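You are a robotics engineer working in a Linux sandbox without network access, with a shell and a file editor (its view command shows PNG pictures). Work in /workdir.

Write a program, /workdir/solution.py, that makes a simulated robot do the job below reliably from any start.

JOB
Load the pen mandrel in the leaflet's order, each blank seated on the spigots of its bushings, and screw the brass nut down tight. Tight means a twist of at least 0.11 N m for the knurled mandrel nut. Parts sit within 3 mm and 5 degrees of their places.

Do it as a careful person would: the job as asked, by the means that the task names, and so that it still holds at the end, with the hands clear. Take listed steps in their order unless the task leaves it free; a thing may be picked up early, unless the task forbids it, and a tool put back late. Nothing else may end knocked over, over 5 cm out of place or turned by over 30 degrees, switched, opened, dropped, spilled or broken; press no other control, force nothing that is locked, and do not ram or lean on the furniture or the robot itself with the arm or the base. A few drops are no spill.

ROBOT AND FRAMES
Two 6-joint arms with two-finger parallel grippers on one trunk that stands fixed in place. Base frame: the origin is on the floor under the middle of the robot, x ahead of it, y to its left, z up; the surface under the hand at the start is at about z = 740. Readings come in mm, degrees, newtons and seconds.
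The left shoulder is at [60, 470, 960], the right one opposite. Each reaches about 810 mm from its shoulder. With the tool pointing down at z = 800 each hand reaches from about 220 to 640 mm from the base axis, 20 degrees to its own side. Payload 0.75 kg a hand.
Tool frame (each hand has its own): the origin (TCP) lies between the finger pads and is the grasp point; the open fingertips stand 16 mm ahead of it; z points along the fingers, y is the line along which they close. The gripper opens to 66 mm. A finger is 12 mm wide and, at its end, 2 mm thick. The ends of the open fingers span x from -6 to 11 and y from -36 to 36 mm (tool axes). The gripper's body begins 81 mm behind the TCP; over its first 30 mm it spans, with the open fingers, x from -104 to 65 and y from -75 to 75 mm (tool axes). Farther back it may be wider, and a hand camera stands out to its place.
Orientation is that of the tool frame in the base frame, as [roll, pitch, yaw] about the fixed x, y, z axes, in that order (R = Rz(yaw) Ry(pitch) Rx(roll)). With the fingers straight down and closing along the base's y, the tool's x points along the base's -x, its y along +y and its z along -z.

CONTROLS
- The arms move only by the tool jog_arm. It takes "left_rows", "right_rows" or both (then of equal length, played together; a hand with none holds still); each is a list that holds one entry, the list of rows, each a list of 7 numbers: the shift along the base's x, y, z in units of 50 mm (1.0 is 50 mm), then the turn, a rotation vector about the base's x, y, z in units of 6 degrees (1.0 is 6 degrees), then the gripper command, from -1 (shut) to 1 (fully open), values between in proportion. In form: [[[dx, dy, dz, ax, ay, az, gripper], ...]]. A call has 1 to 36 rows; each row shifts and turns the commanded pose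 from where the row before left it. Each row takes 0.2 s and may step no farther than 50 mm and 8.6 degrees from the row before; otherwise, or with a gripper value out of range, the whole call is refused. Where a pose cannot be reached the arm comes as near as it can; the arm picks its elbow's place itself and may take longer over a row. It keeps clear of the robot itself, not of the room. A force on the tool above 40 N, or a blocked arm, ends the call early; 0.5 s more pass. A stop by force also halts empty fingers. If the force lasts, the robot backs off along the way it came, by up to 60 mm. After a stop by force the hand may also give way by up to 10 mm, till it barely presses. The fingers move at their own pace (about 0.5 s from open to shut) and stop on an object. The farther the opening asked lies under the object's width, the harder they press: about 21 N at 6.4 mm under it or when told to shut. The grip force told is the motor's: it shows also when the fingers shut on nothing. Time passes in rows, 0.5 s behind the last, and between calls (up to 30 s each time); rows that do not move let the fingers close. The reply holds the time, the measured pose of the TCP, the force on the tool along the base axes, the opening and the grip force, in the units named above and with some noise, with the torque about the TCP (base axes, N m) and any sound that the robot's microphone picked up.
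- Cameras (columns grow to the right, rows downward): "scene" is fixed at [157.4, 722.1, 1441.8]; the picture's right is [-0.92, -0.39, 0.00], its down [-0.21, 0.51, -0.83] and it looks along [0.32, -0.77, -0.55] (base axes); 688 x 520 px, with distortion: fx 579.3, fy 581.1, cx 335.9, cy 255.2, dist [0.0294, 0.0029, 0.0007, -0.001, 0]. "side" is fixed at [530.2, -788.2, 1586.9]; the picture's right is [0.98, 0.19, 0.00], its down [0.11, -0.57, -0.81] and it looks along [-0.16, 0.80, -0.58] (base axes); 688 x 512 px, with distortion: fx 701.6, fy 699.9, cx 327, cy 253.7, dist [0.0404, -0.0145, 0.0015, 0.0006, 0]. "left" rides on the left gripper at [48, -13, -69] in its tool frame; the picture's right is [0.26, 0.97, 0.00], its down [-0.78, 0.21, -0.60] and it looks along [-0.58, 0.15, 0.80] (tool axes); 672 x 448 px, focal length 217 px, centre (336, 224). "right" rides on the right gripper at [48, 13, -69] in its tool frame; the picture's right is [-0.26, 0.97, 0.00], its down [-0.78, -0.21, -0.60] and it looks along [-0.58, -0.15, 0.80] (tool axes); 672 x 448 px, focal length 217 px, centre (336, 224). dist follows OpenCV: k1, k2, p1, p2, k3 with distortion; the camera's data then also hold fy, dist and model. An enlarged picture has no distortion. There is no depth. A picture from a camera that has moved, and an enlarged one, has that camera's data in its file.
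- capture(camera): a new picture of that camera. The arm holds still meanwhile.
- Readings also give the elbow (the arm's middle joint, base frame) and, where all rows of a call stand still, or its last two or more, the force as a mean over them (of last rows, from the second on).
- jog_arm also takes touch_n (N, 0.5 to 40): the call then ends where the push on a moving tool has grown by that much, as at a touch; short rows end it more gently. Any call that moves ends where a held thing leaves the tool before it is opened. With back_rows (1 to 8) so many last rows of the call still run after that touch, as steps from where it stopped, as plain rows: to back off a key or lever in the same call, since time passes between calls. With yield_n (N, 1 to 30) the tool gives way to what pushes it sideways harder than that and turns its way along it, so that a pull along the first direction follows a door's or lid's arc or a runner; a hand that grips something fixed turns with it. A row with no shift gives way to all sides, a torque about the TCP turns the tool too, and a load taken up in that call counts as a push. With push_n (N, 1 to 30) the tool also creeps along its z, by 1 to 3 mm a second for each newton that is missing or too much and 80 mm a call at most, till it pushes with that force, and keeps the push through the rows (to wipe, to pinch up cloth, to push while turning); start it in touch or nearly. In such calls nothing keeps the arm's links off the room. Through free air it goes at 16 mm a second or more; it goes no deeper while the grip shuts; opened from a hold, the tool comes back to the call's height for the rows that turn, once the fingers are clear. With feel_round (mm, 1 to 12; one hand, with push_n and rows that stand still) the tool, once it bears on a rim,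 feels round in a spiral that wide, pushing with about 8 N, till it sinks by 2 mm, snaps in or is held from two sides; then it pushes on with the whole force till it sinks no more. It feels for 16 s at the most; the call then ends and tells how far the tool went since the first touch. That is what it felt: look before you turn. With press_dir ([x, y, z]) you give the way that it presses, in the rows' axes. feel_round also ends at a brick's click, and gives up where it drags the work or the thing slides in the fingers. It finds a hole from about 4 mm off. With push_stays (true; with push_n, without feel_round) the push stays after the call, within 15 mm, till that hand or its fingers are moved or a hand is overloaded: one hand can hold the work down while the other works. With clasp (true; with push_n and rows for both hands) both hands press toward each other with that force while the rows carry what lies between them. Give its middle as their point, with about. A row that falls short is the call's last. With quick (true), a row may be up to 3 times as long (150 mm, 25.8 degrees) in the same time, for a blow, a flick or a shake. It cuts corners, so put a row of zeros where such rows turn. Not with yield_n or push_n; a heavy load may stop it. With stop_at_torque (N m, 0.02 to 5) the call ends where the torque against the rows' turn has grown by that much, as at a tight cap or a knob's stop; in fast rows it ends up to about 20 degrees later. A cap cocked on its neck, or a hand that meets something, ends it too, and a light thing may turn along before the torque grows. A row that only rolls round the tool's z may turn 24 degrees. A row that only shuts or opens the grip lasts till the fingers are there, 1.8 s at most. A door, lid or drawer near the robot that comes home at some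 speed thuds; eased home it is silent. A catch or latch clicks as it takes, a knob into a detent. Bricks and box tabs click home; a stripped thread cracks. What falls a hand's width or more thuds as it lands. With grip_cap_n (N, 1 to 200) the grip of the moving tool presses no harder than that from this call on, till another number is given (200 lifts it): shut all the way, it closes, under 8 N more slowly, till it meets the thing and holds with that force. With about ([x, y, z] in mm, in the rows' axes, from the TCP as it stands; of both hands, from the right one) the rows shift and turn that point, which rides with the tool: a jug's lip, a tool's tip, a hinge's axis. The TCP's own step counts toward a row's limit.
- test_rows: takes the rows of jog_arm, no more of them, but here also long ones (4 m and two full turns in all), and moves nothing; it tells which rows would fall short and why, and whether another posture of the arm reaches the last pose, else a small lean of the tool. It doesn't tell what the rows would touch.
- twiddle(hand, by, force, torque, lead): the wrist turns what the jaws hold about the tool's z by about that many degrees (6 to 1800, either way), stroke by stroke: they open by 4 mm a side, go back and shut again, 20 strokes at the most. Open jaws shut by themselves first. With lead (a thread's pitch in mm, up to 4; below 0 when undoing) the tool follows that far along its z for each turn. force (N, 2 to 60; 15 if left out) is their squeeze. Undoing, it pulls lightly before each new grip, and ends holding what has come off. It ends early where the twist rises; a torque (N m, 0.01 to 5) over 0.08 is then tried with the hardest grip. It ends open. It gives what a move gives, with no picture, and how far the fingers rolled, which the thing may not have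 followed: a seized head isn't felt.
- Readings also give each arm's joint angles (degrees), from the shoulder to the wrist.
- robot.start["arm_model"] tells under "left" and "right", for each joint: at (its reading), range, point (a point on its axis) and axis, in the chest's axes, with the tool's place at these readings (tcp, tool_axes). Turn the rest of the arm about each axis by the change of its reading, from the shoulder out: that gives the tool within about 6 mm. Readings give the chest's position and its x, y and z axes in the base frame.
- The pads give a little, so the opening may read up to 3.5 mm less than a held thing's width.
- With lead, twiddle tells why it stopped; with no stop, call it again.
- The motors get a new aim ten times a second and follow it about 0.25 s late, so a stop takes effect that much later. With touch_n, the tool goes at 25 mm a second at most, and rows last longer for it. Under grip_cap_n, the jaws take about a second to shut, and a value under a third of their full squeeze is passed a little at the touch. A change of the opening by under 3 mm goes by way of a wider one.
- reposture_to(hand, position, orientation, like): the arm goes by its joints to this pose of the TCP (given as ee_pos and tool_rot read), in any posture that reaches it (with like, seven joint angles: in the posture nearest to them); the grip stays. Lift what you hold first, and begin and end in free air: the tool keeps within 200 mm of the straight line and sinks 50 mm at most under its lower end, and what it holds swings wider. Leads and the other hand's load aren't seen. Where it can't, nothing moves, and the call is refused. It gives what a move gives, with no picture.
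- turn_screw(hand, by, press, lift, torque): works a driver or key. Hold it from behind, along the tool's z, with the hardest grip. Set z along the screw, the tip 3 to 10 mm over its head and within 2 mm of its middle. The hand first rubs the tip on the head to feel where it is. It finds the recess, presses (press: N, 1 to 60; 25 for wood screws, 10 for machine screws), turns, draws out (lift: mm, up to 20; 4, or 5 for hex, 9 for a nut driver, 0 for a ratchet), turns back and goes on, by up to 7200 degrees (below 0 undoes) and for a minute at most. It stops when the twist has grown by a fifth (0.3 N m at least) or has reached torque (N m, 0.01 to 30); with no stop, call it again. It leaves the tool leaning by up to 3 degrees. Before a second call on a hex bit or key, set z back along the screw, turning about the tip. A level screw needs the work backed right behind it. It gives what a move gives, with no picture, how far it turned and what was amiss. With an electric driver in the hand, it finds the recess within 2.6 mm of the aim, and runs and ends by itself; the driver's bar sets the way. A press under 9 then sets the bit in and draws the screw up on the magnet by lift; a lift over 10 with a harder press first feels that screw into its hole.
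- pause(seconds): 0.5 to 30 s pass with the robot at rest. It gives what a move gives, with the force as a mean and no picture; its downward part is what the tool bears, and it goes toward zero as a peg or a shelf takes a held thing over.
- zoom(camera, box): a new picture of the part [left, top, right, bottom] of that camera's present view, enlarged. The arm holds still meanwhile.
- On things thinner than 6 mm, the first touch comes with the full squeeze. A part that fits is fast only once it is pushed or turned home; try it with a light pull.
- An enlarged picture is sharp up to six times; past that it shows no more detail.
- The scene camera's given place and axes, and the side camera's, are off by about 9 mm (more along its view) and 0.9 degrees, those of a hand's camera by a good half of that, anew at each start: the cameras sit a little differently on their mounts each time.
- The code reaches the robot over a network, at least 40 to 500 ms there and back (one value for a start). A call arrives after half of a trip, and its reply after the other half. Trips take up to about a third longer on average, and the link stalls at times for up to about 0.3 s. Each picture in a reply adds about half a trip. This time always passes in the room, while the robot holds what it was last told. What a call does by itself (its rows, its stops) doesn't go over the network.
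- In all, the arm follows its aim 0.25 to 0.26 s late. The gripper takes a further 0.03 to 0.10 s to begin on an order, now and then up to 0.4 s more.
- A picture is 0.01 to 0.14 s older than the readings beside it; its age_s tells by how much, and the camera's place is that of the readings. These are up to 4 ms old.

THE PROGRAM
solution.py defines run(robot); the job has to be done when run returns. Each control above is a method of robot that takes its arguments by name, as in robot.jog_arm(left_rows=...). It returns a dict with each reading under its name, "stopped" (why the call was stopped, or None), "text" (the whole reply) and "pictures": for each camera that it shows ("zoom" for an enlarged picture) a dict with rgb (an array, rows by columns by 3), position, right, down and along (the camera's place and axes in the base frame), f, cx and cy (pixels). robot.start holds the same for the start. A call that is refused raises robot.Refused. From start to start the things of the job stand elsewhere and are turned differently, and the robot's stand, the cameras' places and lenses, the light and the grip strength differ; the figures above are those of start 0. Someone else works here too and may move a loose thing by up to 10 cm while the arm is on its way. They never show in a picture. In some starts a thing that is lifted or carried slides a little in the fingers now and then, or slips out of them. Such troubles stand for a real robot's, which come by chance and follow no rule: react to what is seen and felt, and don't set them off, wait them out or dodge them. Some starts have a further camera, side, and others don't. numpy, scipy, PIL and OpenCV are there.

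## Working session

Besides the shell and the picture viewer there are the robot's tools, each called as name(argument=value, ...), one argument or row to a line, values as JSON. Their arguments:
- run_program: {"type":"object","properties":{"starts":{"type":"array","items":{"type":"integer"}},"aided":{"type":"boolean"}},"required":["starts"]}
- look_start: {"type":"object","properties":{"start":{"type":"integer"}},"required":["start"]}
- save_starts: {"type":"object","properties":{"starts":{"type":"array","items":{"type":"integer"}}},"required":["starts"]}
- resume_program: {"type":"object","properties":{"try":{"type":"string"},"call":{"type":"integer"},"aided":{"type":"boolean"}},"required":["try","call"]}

Start 0 reads:
t: 0.0
left_ee_pos: [334.9, 251.5, 1093.6]
left_tool_rot: [179.3, -0.9, 179.9]
left_ft_force: [0.2, 1.0, 0.0]
left_torque: [-0.02, -0.01, -0.01]
left_width: 65.9
left_finger_force: 0.1
left_joint angles: [38.5, -0.5, 0.0, 84.3, 0.0, 97.4, 38.3]
left_elbow: [105.5, 434.7, 1263.4]
right_ee_pos: [300.5, -469.6, 1156.3]
right_tool_rot: [-179.9, -0.9, 179.9]
right_ft_force: [0.1, 0.4, 0.7]
right_torque: [-0.02, -0.01, 0.01]
right_width: 66.3
right_finger_force: 0.1
right_joint angles: [0.2, -19.0, 0.0, 91.0, -0.1, 109.0, 0.3]
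right_elbow: [19.0, -472.6, 1263.1]
chest position: [0.1, 0.2, 960.2]
chest axes: [[1.0, 0.0, 0.0], [0.0, 1.0, 0.0], [0.0, 0.0, 1.0]]
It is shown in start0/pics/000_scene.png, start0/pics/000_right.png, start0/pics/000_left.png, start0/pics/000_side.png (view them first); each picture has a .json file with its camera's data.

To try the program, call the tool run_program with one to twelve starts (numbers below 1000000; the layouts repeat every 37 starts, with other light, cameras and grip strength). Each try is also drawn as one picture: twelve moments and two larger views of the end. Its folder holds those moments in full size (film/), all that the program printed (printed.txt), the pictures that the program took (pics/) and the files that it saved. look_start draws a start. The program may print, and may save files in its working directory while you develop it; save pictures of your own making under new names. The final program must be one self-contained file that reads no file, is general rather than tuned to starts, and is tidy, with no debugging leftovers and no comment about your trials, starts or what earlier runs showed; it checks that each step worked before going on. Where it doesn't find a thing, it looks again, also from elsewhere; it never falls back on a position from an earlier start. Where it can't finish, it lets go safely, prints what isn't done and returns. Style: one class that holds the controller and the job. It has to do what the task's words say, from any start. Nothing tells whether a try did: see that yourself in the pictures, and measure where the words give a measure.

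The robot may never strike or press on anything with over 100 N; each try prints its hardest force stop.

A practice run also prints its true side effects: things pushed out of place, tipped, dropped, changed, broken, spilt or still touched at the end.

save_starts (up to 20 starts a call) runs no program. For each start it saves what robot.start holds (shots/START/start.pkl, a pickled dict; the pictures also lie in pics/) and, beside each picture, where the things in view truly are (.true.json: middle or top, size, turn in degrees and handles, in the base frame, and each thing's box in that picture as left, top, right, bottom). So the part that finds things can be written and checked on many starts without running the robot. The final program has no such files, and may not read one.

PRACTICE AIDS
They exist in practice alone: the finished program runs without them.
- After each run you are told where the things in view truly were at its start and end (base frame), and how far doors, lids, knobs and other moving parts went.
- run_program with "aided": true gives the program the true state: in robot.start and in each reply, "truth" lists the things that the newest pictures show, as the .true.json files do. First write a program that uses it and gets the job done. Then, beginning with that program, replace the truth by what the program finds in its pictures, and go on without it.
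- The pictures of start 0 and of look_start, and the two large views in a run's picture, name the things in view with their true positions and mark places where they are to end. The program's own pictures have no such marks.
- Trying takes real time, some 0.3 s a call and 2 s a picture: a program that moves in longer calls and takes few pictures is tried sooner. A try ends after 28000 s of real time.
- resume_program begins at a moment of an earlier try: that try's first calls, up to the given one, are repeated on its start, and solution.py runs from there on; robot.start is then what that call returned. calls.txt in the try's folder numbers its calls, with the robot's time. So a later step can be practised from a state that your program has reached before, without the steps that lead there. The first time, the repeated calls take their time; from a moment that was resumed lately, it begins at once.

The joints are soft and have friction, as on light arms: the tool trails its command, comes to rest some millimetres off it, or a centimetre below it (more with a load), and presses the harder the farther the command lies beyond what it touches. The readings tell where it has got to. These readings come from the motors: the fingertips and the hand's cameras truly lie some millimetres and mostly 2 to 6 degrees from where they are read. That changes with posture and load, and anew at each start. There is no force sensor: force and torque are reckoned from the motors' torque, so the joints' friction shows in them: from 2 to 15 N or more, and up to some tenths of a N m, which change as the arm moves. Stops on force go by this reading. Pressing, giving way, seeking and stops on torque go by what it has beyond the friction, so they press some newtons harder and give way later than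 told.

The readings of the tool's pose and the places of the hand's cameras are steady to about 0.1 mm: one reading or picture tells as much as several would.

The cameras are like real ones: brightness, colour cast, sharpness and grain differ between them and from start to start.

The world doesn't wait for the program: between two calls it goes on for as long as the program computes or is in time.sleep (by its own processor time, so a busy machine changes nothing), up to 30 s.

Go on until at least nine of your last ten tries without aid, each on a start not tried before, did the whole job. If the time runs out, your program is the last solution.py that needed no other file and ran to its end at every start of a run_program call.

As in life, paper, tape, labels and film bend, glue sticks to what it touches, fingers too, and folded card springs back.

```bash
cd /workdir; ls -laR . | head -100; nproc; free -g; python3 -V; pip list 2>/dev/null | head -80
```

```text
.:
total 16
drwxr-xr-x  4 agent agent 4096 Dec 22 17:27 .
drwxr-xr-x 22 root  root  4096 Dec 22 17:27 ..
drwxr-xr-x  2 agent agent 4096 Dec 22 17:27 pics
drwxr-xr-x  3 agent agent 4096 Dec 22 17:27 start0

./pics:
total 8
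drwxr-xr-x 2 agent agent 4096 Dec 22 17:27 .
drwxr-xr-x 4 agent agent 4096 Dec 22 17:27 ..

./start0:
total 12
drwxr-xr-x 3 agent agent 4096 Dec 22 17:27 .
drwxr-xr-x 4 agent agent 4096 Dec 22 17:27 ..
drwxr-xr-x 2 agent agent 4096 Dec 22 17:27 pics

./start0/pics:
total 1708
drwxr-xr-x 2 agent agent   4096 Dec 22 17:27 .
drwxr-xr-x 3 agent agent   4096 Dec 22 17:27 ..
-rw-r--r-- 1 agent agent    195 Jan  1  1970 000_left.json
-rw-r--r-- 1 agent agent 408255 Jan  1  1970 000_left.png
-rw-r--r-- 1 agent agent    198 Jan  1  1970 000_right.json
-rw-r--r-- 1 agent agent 358795 Jan  1  1970 000_right.png
-rw-r--r-- 1 agent agent    272 Jan  1  1970 000_scene.json
-rw-r--r-- 1 agent agent 454895 Jan  1  1970 000_scene.png
-rw-r--r-- 1 agent agent    270 Jan  1  1970 000_side.json
-rw-r--r-- 1 agent agent 494265 Jan  1  1970 000_side.png
2
               total        used        free      shared  buff/cache   available
Mem:               3           0           3           0           0           3
Swap:              0           0           0
Python 3.13.15
```

View /workdir/start0/pics/000_scene.png

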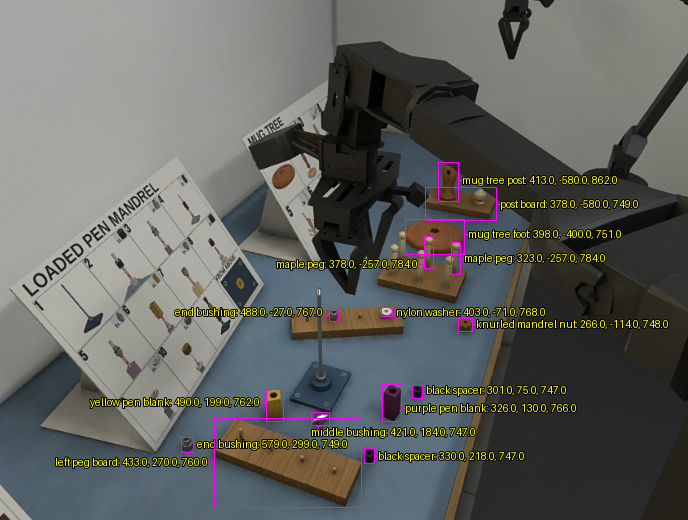

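View /workdir/start0/pics/000_right.png

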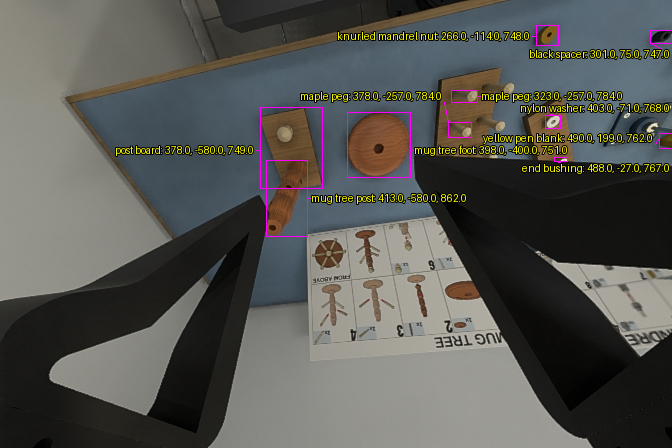

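View /workdir/start0/pics/000_left.png

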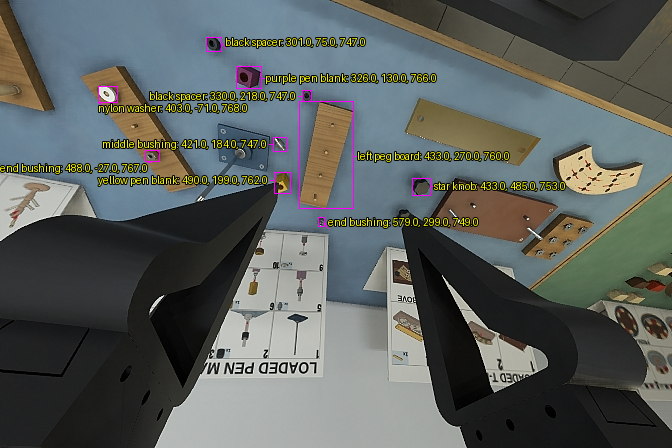

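View /workdir/start0/pics/000_side.png

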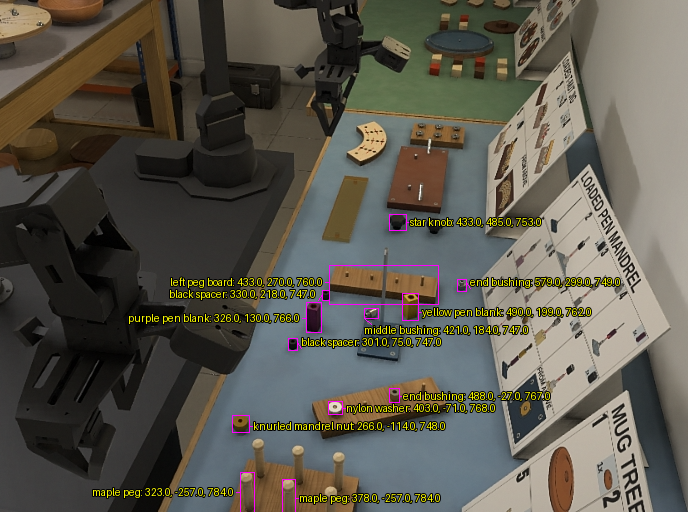

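save_starts(
  starts=[0,1,2,3,4,5,6,7,8,9,10,11,12,13,14,15,16,17,18,19],
)

```text
shots/0: start.pkl, pics/000_scene.true.json, pics/000_right.true.json, pics/000_left.true.json, pics/000_side.true.json
shots/1: start.pkl, pics/000_scene.true.json, pics/000_right.true.json, pics/000_left.true.json, pics/000_side.true.json
shots/2: start.pkl, pics/000_scene.true.json, pics/000_right.true.json, pics/000_left.true.json, pics/000_side.true.json
shots/3: start.pkl, pics/000_scene.true.json, pics/000_right.true.json, pics/000_left.true.json, pics/000_side.true.json
shots/4: start.pkl, pics/000_scene.true.json, pics/000_right.true.json, pics/000_left.true.json, pics/000_side.true.json
shots/5: start.pkl, pics/000_scene.true.json, pics/000_right.true.json, pics/000_left.true.json, pics/000_side.true.json
shots/6: start.pkl, pics/000_scene.true.json, pics/000_right.true.json, pics/000_left.true.json, pics/000_side.true.json
shots/7: start.pkl, pics/000_scene.true.json, pics/000_right.true.json, pics/000_left.true.json, pics/000_side.true.json
shots/8: start.pkl, pics/000_scene.true.json, pics/000_right.true.json, pics/000_left.true.json, pics/000_side.true.json
shots/9: start.pkl, pics/000_scene.true.json, pics/000_right.true.json, pics/000_left.true.json, pics/000_side.true.json
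shots/10: start.pkl, pics/000_scene.true.json, pics/000_right.true.json, pics/000_left.true.json, pics/000_side.true.json
shots/11: start.pkl, pics/000_scene.true.json, pics/000_right.true.json, pics/000_left.true.json, pics/000_side.true.json
shots/12: start.pkl, pics/000_scene.true.json, pics/000_right.true.json, pics/000_left.true.json, pics/000_side.true.json
shots/13: start.pkl, pics/000_scene.true.json, pics/000_right.true.json, pics/000_left.true.json, pics/000_side.true.json
shots/14: start.pkl, pics/000_scene.true.json, pics/000_right.true.json, pics/000_left.true.json, pics/000_side.true.json
shots/15: start.pkl, pics/000_scene.true.json, pics/000_right.true.json, pics/000_left.true.json, pics/000_side.true.json
shots/16: start.pkl, pics/000_scene.true.json, pics/000_right.true.json, pics/000_left.true.json, pics/000_side.true.json
shots/17: start.pkl, pics/000_scene.true.json, pics/000_right.true.json, pics/000_left.true.json, pics/000_side.true.json
shots/18: start.pkl, pics/000_scene.true.json, pics/000_right.true.json, pics/000_left.true.json, pics/000_side.true.json
shots/19: start.pkl, pics/000_scene.true.json, pics/000_right.true.json, pics/000_left.true.json, pics/000_side.true.json
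```

save_starts(
  starts=[20,21,22,23,24,25,26,27,28,29,30,31,32,33,34,35,36],
)

```text
shots/20: start.pkl, pics/000_scene.true.json, pics/000_right.true.json, pics/000_left.true.json, pics/000_side.true.json
shots/21: start.pkl, pics/000_scene.true.json, pics/000_right.true.json, pics/000_left.true.json, pics/000_side.true.json
shots/22: start.pkl, pics/000_scene.true.json, pics/000_right.true.json, pics/000_left.true.json, pics/000_side.true.json
shots/23: start.pkl, pics/000_scene.true.json, pics/000_right.true.json, pics/000_left.true.json, pics/000_side.true.json
shots/24: start.pkl, pics/000_scene.true.json, pics/000_right.true.json, pics/000_left.true.json, pics/000_side.true.json
shots/25: start.pkl, pics/000_scene.true.json, pics/000_right.true.json, pics/000_left.true.json, pics/000_side.true.json
shots/26: start.pkl, pics/000_scene.true.json, pics/000_right.true.json, pics/000_left.true.json, pics/000_side.true.json
shots/27: start.pkl, pics/000_scene.true.json, pics/000_right.true.json, pics/000_left.true.json, pics/000_side.true.json
shots/28: start.pkl, pics/000_scene.true.json, pics/000_right.true.json, pics/000_left.true.json, pics/000_side.true.json
shots/29: start.pkl, pics/000_scene.true.json, pics/000_right.true.json, pics/000_left.true.json, pics/000_side.true.json
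shots/30: start.pkl, pics/000_scene.true.json, pics/000_right.true.json, pics/000_left.true.json, pics/000_side.true.json
shots/31: start.pkl, pics/000_scene.true.json, pics/000_right.true.json, pics/000_left.true.json, pics/000_side.true.json
shots/32: start.pkl, pics/000_scene.true.json, pics/000_right.true.json, pics/000_left.true.json, pics/000_side.true.json
shots/33: start.pkl, pics/000_scene.true.json, pics/000_right.true.json, pics/000_left.true.json, pics/000_side.true.json
shots/34: start.pkl, pics/000_scene.true.json, pics/000_right.true.json, pics/000_left.true.json, pics/000_side.true.json
shots/35: start.pkl, pics/000_scene.true.json, pics/000_right.true.json, pics/000_left.true.json, pics/000_side.true.json
shots/36: start.pkl, pics/000_scene.true.json, pics/000_right.true.json, pics/000_left.true.json, pics/000_side.true.json
```

```bash
cd /workdir; ls shots/0 shots/0/pics; cat shots/0/pics/000_scene.true.json; echo; cat shots/0/pics/000_left.true.json; echo; python3 -c "
import pickle
s=pickle.load(open('shots/0/start.pkl','rb'))
for k,v in s.items():
    if k=='pictures':
        for c,p in v.items():
            print(c,{a:(b if a!='rgb' else b.shape) for a,b in p.items()})
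    else: print(k,v)
"
```

```text
shots/0:
pics
start.pkl

shots/0/pics:
000_left.json
000_left.png
000_left.true.json
000_right.json
000_right.png
000_right.true.json
000_scene.json
000_scene.png
000_scene.true.json
000_side.json
000_side.png
000_side.true.json
{"time_s": 0.0, "things": [{"name": "black spacer", "centre": [330.0, 218.0, 747.0], "size": [15.0, 15.0, 14.0], "yaw": -20.0, "tilt": 0, "foot_top_z": [740.0, 754.0], "box": [364, 448, 374, 463]}, {"name": "end bushing", "centre": [579.0, 299.0, 749.0], "size": [16.0, 16.0, 18.0], "yaw": 101.0, "tilt": 0, "foot_top_z": [740.0, 758.0], "box": [181, 437, 193, 452]}, {"name": "purple pen blank", "centre": [326.0, 130.0, 766.0], "size": [20.0, 20.0, 52.0], "yaw": 82.0, "tilt": 0, "foot_top_z": [740.0, 792.0], "box": [382, 384, 401, 421]}, {"name": "middle bushing", "centre": [421.0, 184.0, 747.0], "size": [16.0, 16.0, 25.0], "yaw": 139.0, "tilt": 90, "foot_top_z": [737.0, 757.0], "box": [311, 412, 329, 425]}, {"name": "yellow pen blank", "centre": [490.0, 199.0, 762.0], "size": [20.0, 20.0, 44.0], "yaw": 35.0, "tilt": 0, "foot_top_z": [740.0, 784.0], "box": [266, 389, 283, 421]}, {"name": "end bushing", "centre": [488.0, -27.0, 767.0], "size": [16.0, 16.0, 18.0], "yaw": -63.0, "tilt": 180, "foot_top_z": [758.0, 776.0], "box": [329, 309, 338, 321]}, {"name": "black spacer", "centre": [301.0, 75.0, 747.0], "size": [15.0, 15.0, 14.0], "yaw": 88.0, "tilt": 0, "foot_top_z": [740.0, 754.0], "box": [412, 385, 422, 398]}, {"name": "nylon washer", "centre": [403.0, -71.0, 768.0], "size": [21.0, 21.0, 5.0], "yaw": -63.0, "tilt": 0, "foot_top_z": [766.0, 771.0], "box": [381, 307, 392, 316]}, {"name": "knurled mandrel nut", "centre": [266.0, -114.0, 748.0], "size": [24.0, 24.0, 16.0], "yaw": -91.0, "tilt": 0, "foot_top_z": [740.0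, 756.0], "box": [458, 318, 472, 331]}, {"name": "mug tree post", "centre": [413.0, -580.0, 862.0], "size": [44.0, 44.0, 240.0], "yaw": -90.0, "tilt": 0, "foot_top_z": [742.0, 982.0], "box": [438, 162, 458, 201]}, {"name": "left peg board", "centre": [433.0, 270.0, 760.0], "size": [60.0, 200.0, 40.0], "yaw": -90.0, "tilt": 0, "foot_top_z": [740.0, 780.0], "box": [214, 418, 361, 507]}, {"name": "star knob", "centre": [433.0, 485.0, 753.0], "size": [35.0, 35.0, 26.0], "yaw": -90.0, "tilt": 0, "foot_top_z": [740.0, 766.0]}, {"name": "mug tree foot", "centre": [398.0, -400.0, 751.0], "size": [132.0, 132.0, 22.0], "yaw": -90.0, "tilt": 0, "foot_top_z": [740.0, 762.0], "box": [405, 219, 464, 254]}, {"name": "maple peg", "centre": [323.0, -257.0, 784.0], "size": [16.0, 16.0, 89.0], "yaw": -90.0, "tilt": 0, "foot_top_z": [740.0, 829.0], "box": [451, 242, 460, 274]}, {"name": "post board", "centre": [378.0, -580.0, 749.0], "size": [90.0, 160.0, 18.0], "yaw": -90.0, "tilt": 0, "foot_top_z": [740.0, 758.0], "box": [425, 187, 496, 220]}, {"name": "maple peg", "centre": [378.0, -257.0, 784.0], "size": [16.0, 16.0, 89.0], "yaw": -90.0, "tilt": 0, "foot_top_z": [740.0, 829.0], "box": [424, 236, 433, 268]}]}
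{"time_s": 0.0, "things": [{"name": "black spacer", "centre": [330.0, 218.0, 747.0], "size": [15.0, 15.0, 14.0], "yaw": -20.0, "tilt": 0, "foot_top_z": [740.0, 754.0], "box": [302, 90, 311, 101]}, {"name": "end bushing", "centre": [579.0, 299.0, 749.0], "size": [16.0, 16.0, 18.0], "yaw": 101.0, "tilt": 0, "foot_top_z": [740.0, 758.0], "box": [318, 217, 324, 226]}, {"name": "purple pen blank", "centre": [326.0, 130.0, 766.0], "size": [20.0, 20.0, 52.0], "yaw": 82.0, "tilt": 0, "foot_top_z": [740.0, 792.0], "box": [236, 66, 261, 88]}, {"name": "middle bushing", "centre": [421.0, 184.0, 747.0], "size": [16.0, 16.0, 25.0], "yaw": 139.0, "tilt": 90, "foot_top_z": [737.0, 757.0], "box": [273, 137, 286, 151]}, {"name": "yellow pen blank", "centre": [490.0, 199.0, 762.0], "size": [20.0, 20.0, 44.0], "yaw": 35.0, "tilt": 0, "foot_top_z": [740.0, 784.0], "box": [274, 172, 290, 193]}, {"name": "end bushing", "centre": [488.0, -27.0, 767.0], "size": [16.0, 16.0, 18.0], "yaw": -63.0, "tilt": 180, "foot_top_z": [758.0, 776.0], "box": [145, 150, 159, 161]}, {"name": "black spacer", "centre": [301.0, 75.0, 747.0], "size": [15.0, 15.0, 14.0], "yaw": 88.0, "tilt": 0, "foot_top_z": [740.0, 754.0], "box": [206, 37, 221, 51]}, {"name": "nylon washer", "centre": [403.0, -71.0, 768.0], "size": [21.0, 21.0, 5.0], "yaw": -63.0, "tilt": 0, "foot_top_z": [766.0, 771.0], "box": [98, 86, 117, 102]}, {"name": "knurled mandrel nut", "centre": [266.0, -114.0, 748.0], "size": [24.0, 24.0, 16.0], "yaw": -91.0, "tilt": 0, "foot_top_z": [740.0, 756.0]}, {"name": "mug tree post", "centre": [413.0, -580.0, 862.0], "size": [44.0, 44.0, 240.0], "yaw": -90.0, "tilt": 0, "foot_top_z": [742.0, 982.0]}, {"name": "left peg board", "centre": [433.0, 270.0, 760.0], "size": [60.0, 200.0, 40.0], "yaw": -90.0, "tilt": 0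, "foot_top_z": [740.0, 780.0], "box": [299, 101, 353, 208]}, {"name": "star knob", "centre": [433.0, 485.0, 753.0], "size": [35.0, 35.0, 26.0], "yaw": -90.0, "tilt": 0, "foot_top_z": [740.0, 766.0], "box": [412, 178, 430, 195]}, {"name": "mug tree foot", "centre": [398.0, -400.0, 751.0], "size": [132.0, 132.0, 22.0], "yaw": -90.0, "tilt": 0, "foot_top_z": [740.0, 762.0]}, {"name": "maple peg", "centre": [323.0, -257.0, 784.0], "size": [16.0, 16.0, 89.0], "yaw": -90.0, "tilt": 0, "foot_top_z": [740.0, 829.0]}, {"name": "post board", "centre": [378.0, -580.0, 749.0], "size": [90.0, 160.0, 18.0], "yaw": -90.0, "tilt": 0, "foot_top_z": [740.0, 758.0]}, {"name": "maple peg", "centre": [378.0, -257.0, 784.0], "size": [16.0, 16.0, 89.0], "yaw": -90.0, "tilt": 0, "foot_top_z": [740.0, 829.0]}]}
stopped None
text t: 0.0
left_ee_pos: [334.9, 251.5, 1093.6]
left_tool_rot: [179.3, -0.9, 179.9]
left_ft_force: [0.2, 1.0, 0.0]
left_torque: [-0.02, -0.01, -0.01]
left_width: 65.9
left_finger_force: 0.1
left_joint angles: [38.5, -0.5, 0.0, 84.3, 0.0, 97.4, 38.3]
left_elbow: [105.5, 434.7, 1263.4]
right_ee_pos: [300.5, -469.6, 1156.3]
right_tool_rot: [-179.9, -0.9, 179.9]
right_ft_force: [0.1, 0.4, 0.7]
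right_torque: [-0.02, -0.01, 0.01]
right_width: 66.3
right_finger_force: 0.1
right_joint angles: [0.2, -19.0, 0.0, 91.0, -0.1, 109.0, 0.3]
right_elbow: [19.0, -472.6, 1263.1]
chest position: [0.1, 0.2, 960.2]
chest axes: [[1.0, 0.0, 0.0], [0.0, 1.0, 0.0], [0.0, 0.0, 1.0]]
t 0.0
left_ee_pos [334.9, 251.5, 1093.6]
left_tool_rot [179.3, -0.9, 179.9]
left_ft_force [0.2, 1.0, 0.0]
left_torque [-0.02, -0.01, -0.01]
left_width 65.9
left_finger_force 0.1
left_joint angles [38.5, -0.5, 0.0, 84.3, 0.0, 97.4, 38.3]
left_elbow [105.5, 434.7, 1263.4]
right_ee_pos [300.5, -469.6, 1156.3]
right_tool_rot [-179.9, -0.9, 179.9]
right_ft_force [0.1, 0.4, 0.7]
right_torque [-0.02, -0.01, 0.01]
right_width 66.3
right_finger_force 0.1
right_joint angles [0.2, -19.0, 0.0, 91.0, -0.1, 109.0, 0.3]
right_elbow [19.0, -472.6, 1263.1]
chest position [0.1, 0.2, 960.2]
chest axes [[1.0, 0.0, 0.0], [0.0, 1.0, 0.0], [0.0, 0.0, 1.0]]
scene {'position': array([ 157.4,  722.1, 1441.8]), 'right': array([-0.9213, -0.3889,  0.    ]), 'down': array([-0.214 ,  0.507 , -0.8349]), 'along': array([ 0.3247, -0.7692, -0.5504]), 'f': 579.3, 'cx': 335.9, 'cy': 255.2, 'fy': 581.1, 'dist': array([ 0.0294,  0.0029,  0.0007, -0.001 ,  0.    ]), 'model': 'radial', 'age_s': 0.044, 'rgb': (520, 688, 3)}
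right {'position': array([ 253.6, -457.1, 1225.8]), 'right': array([ 0.2575,  0.9662, -0.005 ]), 'down': array([ 0.7845, -0.2061,  0.5849]), 'along': array([ 0.5641, -0.1545, -0.8111]), 'f': 217.2, 'cx': 336.0, 'cy': 224.0, 'age_s': 0.035, 'rgb': (448, 672, 3)}
left {'position': array([ 287.2,  237. , 1162.7]), 'right': array([-0.2544,  0.967 ,  0.0154]), 'down': array([0.7847, 0.1971, 0.5877]), 'along': array([ 0.5652,  0.1616, -0.8089]), 'f': 217.2, 'cx': 336.0, 'cy': 224.0, 'age_s': 0.017, 'rgb': (448, 672, 3)}
side {'position': array([ 530.2, -788.2, 1586.9]), 'right': array([0.9812, 0.1932, 0.    ]), 'down': array([ 0.112 , -0.5691, -0.8146]), 'along': array([-0.1574,  0.7993, -0.58  ]), 'f': 701.6, 'cx': 327.0, 'cy': 253.7, 'fy': 699.9, 'dist': array([ 0.0404, -0.0145,  0.0015,  0.0006,  0.    ]), 'model': 'radial', 'age_s': 0.02, 'rgb': (512, 688, 3)}
arm_model {'left': {'at': [38.47, -0.51, 0.0, 84.26, 0.03, 97.38, 38.29], 'range': [[-175.0, 175.0], [-104.0, 70.0], [0.0, 0.0], [2.0, 178.0], [-175.0, 175.0], [-105.0, 126.0], [-175.0, 175.0]], 'point': [[60.0, 470.0, -48.0], [60.0, 470.0, 0.0], [60.0, 470.0, 0.0], [104.5, 434.6, 300.5], [260.2, 310.9, 322.3], [338.0, 249.1, 333.1], [336.4, 250.3, 228.4]], 'axis': [[0.0, 0.0, -1.0], [0.6221, 0.7829, 0.0], [0.0, 0.0, 0.0], [0.6221, 0.7829, 0.0], [-0.7783, 0.6184, -0.1087], [0.6221, 0.7829, -0.0006], [0.0159, -0.0119, 0.9998]], 'slides': [False, False, False, False, False, False, False], 'tcp': [334.9, 251.5, 133.4], 'tool_axes': [[-0.9999, 0.0024, 0.0152], [0.0025, 0.9999, 0.0119], [-0.0151, 0.0119, -0.9998]]}, 'right': {'at': [0.18, -19.02, 0.0, 90.98, -0.08, 109.0, 0.26], 'range': [[-175.0, 175.0], [-104.0, 70.0], [0.0, 0.0], [2.0, 178.0], [-175.0, 175.0], [-105.0, 126.0], [-175.0, 175.0]], 'point': [[60.0, -470.0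, -48.1], [60.0, -470.0, 0.0], [60.0, -470.0, 0.0], [18.5, -470.1, 303.0], [208.7, -469.5, 365.0], [303.8, -469.2, 395.9], [302.0, -469.4, 291.2]], 'axis': [[0.0, 0.0, 1.0], [-0.0032, 1.0, 0.0], [0.0, 0.0, 0.0], [-0.0032, 1.0, 0.0], [0.9509, 0.003, 0.3096], [-0.0027, 1.0, -0.0013], [-0.0167, -0.0014, -0.9999]], 'slides': [False, False, False, False, False, False, False], 'tcp': [300.5, -469.5, 196.2], 'tool_axes': [[-0.9999, 0.0026, 0.0159], [0.0025, 1.0, -0.0014], [-0.0159, -0.0014, -0.9999]]}}
```

```bash
cd /workdir; python3 -c "
import json,glob
for s in range(37):
    d={}
    for c in ['scene','side','left','right']:
        try: t=json.load(open(f'shots/{s}/pics/000_{c}.true.json'))
        except Exception as e: print('no',c); continue
        for x in t['things']:
            d[(x['name'],tuple(x['centre']))]=x
    print('---',s)
    for k in sorted(d):
        x=d[k]
        if any(w in x['name'] for w in ['spacer','bush','blank','washer','nut','peg board','mandrel']):
            print('  ',x['name'],x['centre'],x['size'],x['yaw'],x['tilt'],x['foot_top_z'])
" > alltruth.txt; head -150 alltruth.txt
```

```text
--- 0
   black spacer [301.0, 75.0, 747.0] [15.0, 15.0, 14.0] 88.0 0 [740.0, 754.0]
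   black spacer [330.0, 218.0, 747.0] [15.0, 15.0, 14.0] -20.0 0 [740.0, 754.0]
   end bushing [488.0, -27.0, 767.0] [16.0, 16.0, 18.0] -63.0 180 [758.0, 776.0]
   end bushing [579.0, 299.0, 749.0] [16.0, 16.0, 18.0] 101.0 0 [740.0, 758.0]
   knurled mandrel nut [266.0, -114.0, 748.0] [24.0, 24.0, 16.0] -91.0 0 [740.0, 756.0]
   left peg board [433.0, 270.0, 760.0] [60.0, 200.0, 40.0] -90.0 0 [740.0, 780.0]
   middle bushing [421.0, 184.0, 747.0] [16.0, 16.0, 25.0] 139.0 90 [737.0, 757.0]
   nylon washer [403.0, -71.0, 768.0] [21.0, 21.0, 5.0] -63.0 0 [766.0, 771.0]
   purple pen blank [326.0, 130.0, 766.0] [20.0, 20.0, 52.0] 82.0 0 [740.0, 792.0]
   yellow pen blank [490.0, 199.0, 762.0] [20.0, 20.0, 44.0] 35.0 0 [740.0, 784.0]
--- 1
   black spacer [301.0, 58.0, 747.0] [15.0, 15.0, 14.0] 59.0 0 [740.0, 754.0]
   black spacer [476.0, -132.0, 747.0] [15.0, 15.0, 14.0] -61.0 0 [740.0, 754.0]
   end bushing [358.0, -211.0, 767.0] [16.0, 16.0, 18.0] -98.0 180 [758.0, 776.0]
   end bushing [511.0, 184.0, 749.0] [16.0, 16.0, 18.0] 122.0 0 [740.0, 758.0]
   knurled mandrel nut [488.0, -331.0, 748.0] [24.0, 24.0, 16.0] 3.0 0 [740.0, 756.0]
   left peg board [383.0, 120.0, 760.0] [60.0, 200.0, 40.0] -90.0 0 [740.0, 780.0]
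   middle bushing [394.0, -64.0, 760.0] [16.0, 16.0, 25.0] -165.0 0 [748.0, 773.0]
   nylon washer [263.0, -197.0, 768.0] [21.0, 21.0, 5.0] -98.0 0 [766.0, 771.0]
   purple pen blank [474.0, 197.0, 766.0] [20.0, 20.0, 52.0] -92.0 0 [740.0, 792.0]
   right peg board [335.0, -207.0, 760.0] [60.0, 200.0, 40.0] -98.0 0 [740.0, 780.0]
   yellow pen blank [455.0, 25.0, 762.0] [20.0, 20.0, 44.0] 157.0 0 [740.0, 784.0]
--- 2
   black spacer [420.0, 258.0, 747.0] [15.0, 15.0, 14.0] -86.0 180 [740.0, 754.0]
   black spacer [534.0, -36.0, 747.0] [15.0, 15.0, 14.0] -39.0 90 [737.0, 757.0]
   end bushing [375.0, -144.0, 767.0] [16.0, 16.0, 18.0] -77.0 180 [758.0, 776.0]
   end bushing [465.0, 121.0, 749.0] [16.0, 16.0, 18.0] 81.0 0 [740.0, 758.0]
   knurled mandrel nut [518.0, -53.0, 748.0] [24.0, 24.0, 16.0] -68.0 0 [740.0, 756.0]
   left peg board [457.0, 192.0, 760.0] [60.0, 200.0, 40.0] -101.0 0 [740.0, 780.0]
   middle bushing [355.0, -24.0, 752.0] [16.0, 16.0, 25.0] 144.0 0 [740.0, 765.0]
   nylon washer [281.0, -166.0, 768.0] [21.0, 21.0, 5.0] -77.0 0 [766.0, 771.0]
   purple pen blank [360.0, 71.0, 766.0] [20.0, 20.0, 52.0] 139.0 0 [740.0, 792.0]
   right peg board [352.0, -149.0, 760.0] [60.0, 200.0, 40.0] -77.0 0 [740.0, 780.0]
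   yellow pen blank [351.0, -234.0, 750.0] [20.0, 20.0, 44.0] -12.0 90 [740.0, 760.0]
--- 3
   black spacer [365.0, 39.0, 747.0] [15.0, 15.0, 14.0] 17.0 0 [740.0, 754.0]
   black spacer [565.0, -81.0, 747.0] [15.0, 15.0, 14.0] 152.0 0 [740.0, 754.0]
   end bushing [420.0, -174.0, 767.0] [16.0, 16.0, 18.0] -114.0 180 [758.0, 776.0]
   end bushing [566.0, 214.0, 749.0] [16.0, 16.0, 18.0] -60.0 0 [740.0, 758.0]
   knurled mandrel nut [333.0, -32.0, 748.0] [24.0, 24.0, 16.0] 126.0 0 [740.0, 756.0]
   left peg board [433.0, 170.0, 760.0] [60.0, 200.0, 40.0] -90.0 0 [740.0, 780.0]
   middle bushing [318.0, 47.0, 752.0] [16.0, 16.0, 25.0] -15.0 0 [740.0, 765.0]
   nylon washer [333.0, -135.0, 768.0] [21.0, 21.0, 5.0] -114.0 0 [766.0, 771.0]
   purple pen blank [377.0, 116.0, 766.0] [20.0, 20.0, 52.0] 157.0 0 [740.0, 792.0]
   right peg board [399.0, -164.0, 760.0] [60.0, 200.0, 40.0] -114.0 0 [740.0, 780.0]
   yellow pen blank [495.0, 13.0, 762.0] [20.0, 20.0, 44.0] -95.0 0 [740.0, 784.0]
--- 4
   black spacer [286.0, -42.0, 747.0] [15.0, 15.0, 14.0] 164.0 0 [740.0, 754.0]
   black spacer [344.0, -273.0, 763.0] [15.0, 15.0, 14.0] -175.0 0 [756.0, 770.0]
   end bushing [458.0, -156.0, 767.0] [16.0, 16.0, 18.0] -85.0 180 [758.0, 776.0]
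   end bushing [496.0, -82.0, 747.0] [16.0, 16.0, 18.0] 86.0 90 [737.0, 757.0]
   knurled mandrel nut [341.0, -265.0, 748.0] [24.0, 24.0, 16.0] 80.0 0 [740.0, 756.0]
   middle bushing [408.0, -77.0, 753.0] [16.0, 16.0, 25.0] -99.0 23 [738.0, 769.0]
   nylon washer [363.0, -165.0, 768.0] [21.0, 21.0, 5.0] -85.0 0 [766.0, 771.0]
   purple pen blank [575.0, -154.0, 766.0] [20.0, 20.0, 52.0] 73.0 0 [740.0, 792.0]
   yellow pen blank [386.0, -233.0, 762.0] [20.0, 20.0, 44.0] 65.0 0 [740.0, 784.0]
--- 5
   black spacer [374.0, 10.0, 747.0] [15.0, 15.0, 14.0] -129.0 0 [740.0, 754.0]
   black spacer [474.0, 286.0, 747.0] [15.0, 15.0, 14.0] -145.0 0 [740.0, 754.0]
   end bushing [365.0, 273.0, 749.0] [16.0, 16.0, 18.0] 31.0 0 [740.0, 758.0]
   end bushing [460.0, -128.0, 767.0] [16.0, 16.0, 18.0] -100.0 180 [758.0, 776.0]
   knurled mandrel nut [454.0, 23.0, 748.0] [24.0, 24.0, 16.0] -163.0 0 [740.0, 756.0]
   left peg board [383.0, 220.0, 760.0] [60.0, 200.0, 40.0] -90.0 0 [740.0, 780.0]
   middle bushing [313.0, 85.0, 752.0] [16.0, 16.0, 25.0] -136.0 0 [740.0, 765.0]
   nylon washer [365.0, -112.0, 768.0] [21.0, 21.0, 5.0] -100.0 0 [766.0, 771.0]
   purple pen blank [477.0, 56.0, 750.0] [20.0, 20.0, 52.0] -14.0 90 [740.0, 760.0]
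   right peg board [436.0, -124.0, 760.0] [60.0, 200.0, 40.0] -100.0 0 [740.0, 780.0]
   yellow pen blank [416.0, -29.0, 762.0] [20.0, 20.0, 44.0] -125.0 0 [740.0, 784.0]
--- 6
   black spacer [314.0, 25.0, 747.0] [15.0, 15.0, 14.0] -44.0 0 [740.0, 754.0]
   black spacer [405.0, 358.0, 747.0] [15.0, 15.0, 14.0] 112.0 0 [740.0, 754.0]
   end bushing [355.0, 344.0, 749.0] [16.0, 16.0, 18.0] -146.0 0 [740.0, 758.0]
   end bushing [415.0, -39.0, 767.0] [16.0, 16.0, 18.0] -89.0 180 [758.0, 776.0]
   knurled mandrel nut [306.0, -126.0, 748.0] [24.0, 24.0, 16.0] -126.0 0 [740.0, 756.0]
   left peg board [383.0, 270.0, 760.0] [60.0, 200.0, 40.0] -90.0 0 [740.0, 780.0]
   middle bushing [521.0, 141.0, 752.0] [16.0, 16.0, 25.0] -10.0 0 [740.0, 765.0]
   nylon washer [319.0, -41.0, 768.0] [21.0, 21.0, 5.0] -89.0 0 [766.0, 771.0]
   purple pen blank [521.0, 331.0, 766.0] [20.0, 20.0, 52.0] 125.0 0 [740.0, 792.0]
   yellow pen blank [411.0, 25.0, 762.0] [20.0, 20.0, 44.0] 60.0 0 [740.0, 784.0]
--- 7
   black spacer [302.0, 197.0, 747.0] [15.0, 15.0, 14.0] -21.0 0 [740.0, 754.0]
   black spacer [398.0, 16.0, 747.0] [15.0, 15.0, 14.0] 124.0 0 [740.0, 754.0]
   end bushing [348.0, -123.0, 767.0] [16.0, 16.0, 18.0] -115.0 180 [758.0, 776.0]
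   end bushing [521.0, 113.0, 749.0] [16.0, 16.0, 18.0] -50.0 0 [740.0, 758.0]
   knurled mandrel nut [460.0, 98.0, 748.0] [24.0, 24.0, 16.0] 50.0 0 [740.0, 756.0]
   left peg board [433.0, 170.0, 760.0] [60.0, 200.0, 40.0] -90.0 0 [740.0, 780.0]
   middle bushing [375.0, 231.0, 752.0] [16.0, 16.0, 25.0] -15.0 0 [740.0, 765.0]
   nylon washer [261.0, -84.0, 768.0] [21.0, 21.0, 5.0] -115.0 0 [766.0, 771.0]
   purple pen blank [399.0, 84.0, 766.0] [20.0, 20.0, 52.0] -137.0 0 [740.0, 792.0]
   right peg board [326.0, -113.0, 760.0] [60.0, 200.0, 40.0] -115.0 0 [740.0, 780.0]
   yellow pen blank [551.0, -159.0, 762.0] [20.0, 20.0, 44.0] 140.0 0 [740.0, 784.0]
--- 8
   black spacer [352.0, -59.0, 747.0] [15.0, 15.0, 14.0] -14.0 0 [740.0, 754.0]
   black spacer [423.0, -24.0, 755.0] [15.0, 15.0, 14.0] -126.0 0 [748.0, 762.0]
   end bushing [241.0, -6.0, 749.0] [16.0, 16.0, 18.0] -133.0 0 [740.0, 758.0]
   end bushing [361.0, -202.0, 767.0] [16.0, 16.0, 18.0] -70.0 180 [758.0, 776.0]
   knurled mandrel nut [306.0, -6.0, 748.0] [24.0, 24.0, 16.0] -70.0 0 [740.0, 756.0]
   left peg board [383.0, 120.0, 760.0] [60.0, 200.0, 40.0] -90.0 0 [740.0, 780.0]
   middle bushing [262.0, -64.0, 752.0] [16.0, 16.0, 25.0] 89.0 0 [740.0, 765.0]
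   nylon washer [271.0, -235.0, 768.0] [21.0, 21.0, 5.0] -70.0 0 [766.0, 771.0]
   purple pen blank [508.0, -122.0, 766.0] [20.0, 20.0, 52.0] 112.0 0 [740.0, 792.0]
   right peg board [339.0, -210.0, 760.0] [60.0, 200.0, 40.0] -70.0 0 [740.0, 780.0]
   yellow pen blank [281.0, -117.0, 762.0] [20.0, 20.0, 44.0] 57.0 0 [740.0, 784.0]
--- 9
   black spacer [305.0, 142.0, 747.0] [15.0, 15.0, 14.0] 57.0 0 [740.0, 754.0]
   black spacer [514.0, -9.0, 747.0] [15.0, 15.0, 14.0] -117.0 0 [740.0, 754.0]
   end bushing [347.0, 124.0, 749.0] [16.0, 16.0, 18.0] -147.0 0 [740.0, 758.0]
   end bushing [375.0, -74.0, 767.0] [16.0, 16.0, 18.0] -74.0 180 [758.0, 776.0]
   knurled mandrel nut [306.0, 29.0, 748.0] [24.0, 24.0, 16.0] 133.0 0 [740.0, 756.0]
   left peg board [383.0, 220.0, 760.0] [60.0, 200.0, 40.0] -90.0 0 [740.0, 780.0]
   middle bushing [242.0, 161.0, 752.0] [16.0, 16.0, 25.0] -97.0 0 [740.0, 765.0]
   nylon washer [282.0, -101.0, 768.0] [21.0, 21.0, 5.0] -74.0 0 [766.0, 771.0]
   purple pen blank [444.0, 128.0, 766.0] [20.0, 20.0, 52.0] 111.0 0 [740.0, 792.0]
   right peg board [352.0, -81.0, 760.0] [60.0, 200.0, 40.0] -74.0 0 [740.0, 780.0]
   yellow pen blank [304.0, 23.0, 778.0] [20.0, 20.0, 44.0] -105.0 0 [756.0, 800.0]
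--- 10
   black spacer [330.0, 258.0, 747.0] [15.0, 15.0, 14.0] -140.0 0 [740.0, 754.0]
   black spacer [374.0, -130.0, 747.0] [15.0, 15.0, 14.0] -99.0 0 [740.0, 754.0]
   end bushing [464.0, -39.0, 767.0] [16.0, 16.0, 18.0] -83.0 180 [758.0, 776.0]
   end bushing [522.0, 287.0, 749.0] [16.0, 16.0, 18.0] 76.0 0 [740.0, 758.0]
   knurled mandrel nut [504.0, 49.0, 748.0] [24.0, 24.0, 16.0] -110.0 0 [740.0, 756.0]
   middle bushing [364.0, 196.0, 752.0] [16.0, 16.0, 25.0] -88.0 0 [740.0, 765.0]
   nylon washer [369.0, -50.0, 768.0] [21.0, 21.0, 5.0] -83.0 0 [766.0, 771.0]
   purple pen blank [395.0, 42.0, 766.0] [20.0, 20.0, 52.0] -52.0 0 [740.0, 792.0]
   right peg board [440.0, -42.0, 760.0] [60.0, 200.0, 40.0] -83.0 0 [740.0, 780.0]
   yellow pen blank [482.0, 183.0, 762.0] [20.0, 20.0, 44.0] 131.0 0 [740.0, 784.0]
--- 11
   black spacer [308.0, 268.0, 765.0] [15.0, 15.0, 14.0] 59.0 0 [758.0, 772.0]
   black spacer [316.0, 152.0, 747.0] [15.0, 15.0, 14.0] -88.0 0 [740.0, 754.0]
   end bushing [341.0, -46.0, 767.0] [16.0, 16.0, 18.0] -87.0 180 [758.0, 776.0]
   end bushing [478.0, 30.0, 749.0] [16.0, 16.0, 18.0] -109.0 0 [740.0, 758.0]
   knurled mandrel nut [415.0, 225.0, 748.0] [24.0, 24.0, 16.0] -25.0 0 [740.0, 756.0]
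   left peg board [392.0, 320.0, 760.0] [60.0, 200.0, 40.0] -75.0 0 [740.0, 780.0]
   middle bushing [517.0, -36.0, 752.0] [16.0, 16.0, 25.0] -92.0 0 [740.0, 765.0]
   nylon washer [245.0, -51.0, 768.0] [21.0, 21.0, 5.0] -87.0 0 [766.0, 771.0]
   purple pen blank [438.0, 27.0, 766.0] [20.0, 20.0, 52.0] 108.0 0 [740.0, 792.0]
   yellow pen blank [308.0, 91.0, 762.0] [20.0, 20.0, 44.0] -27.0 0 [740.0, 784.0]
--- 12
   black spacer [237.0, 337.0, 747.0] [15.0, 15.0, 14.0] 49.0 0 [740.0, 754.0]
   black spacer [346.0, -78.0, 747.0] [15.0, 15.0, 14.0] -5.0 0 [740.0, 754.0]
   end bushing [407.0, -30.0, 767.0] [16.0, 16.0, 18.0] -90.0 180 [758.0, 776.0]
   end bushing [440.0, 340.0, 749.0] [16.0, 16.0, 18.0] 84.0 0 [740.0, 758.0]
   knurled mandrel nut [403.0, -112.0, 748.0] [24.0, 24.0, 16.0] -109.0 0 [740.0, 756.0]
   left peg board [383.0, 270.0, 760.0] [60.0, 200.0, 40.0] -90.0 0 [740.0, 780.0]
   middle bushing [344.0, 54.0, 752.0] [16.0, 16.0, 25.0] -23.0 0 [740.0, 765.0]
   nylon washer [311.0, -30.0, 768.0] [21.0, 21.0, 5.0] -90.0 0 [766.0, 771.0]
   purple pen blank [420.0, 39.0, 766.0] [20.0, 20.0, 52.0] -43.0 0 [740.0, 792.0]
   right peg board [383.0, -30.0, 760.0] [60.0, 200.0, 40.0] -90.0 0 [740.0, 780.0]
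   yellow pen blank [328.0, 208.0, 762.0] [20.0, 20.0, 44.0] 137.0 0 [740.0, 784.0]
```

```bash
cd /workdir; python3 -c "
import cv2,numpy as np
for k in range(4):
    ims=[cv2.imread(f'shots/{s}/pics/000_scene.png') for s in range(k*9,k*9+9)]
    ims=[cv2.resize(i,(688,520)) for i in ims]
    cv2.imwrite(f'm_scene{k}.png',np.vstack([np.hstack(ims[i*3:i*3+3]) for i in range(3)]))
"
```

```text
(no output)
```

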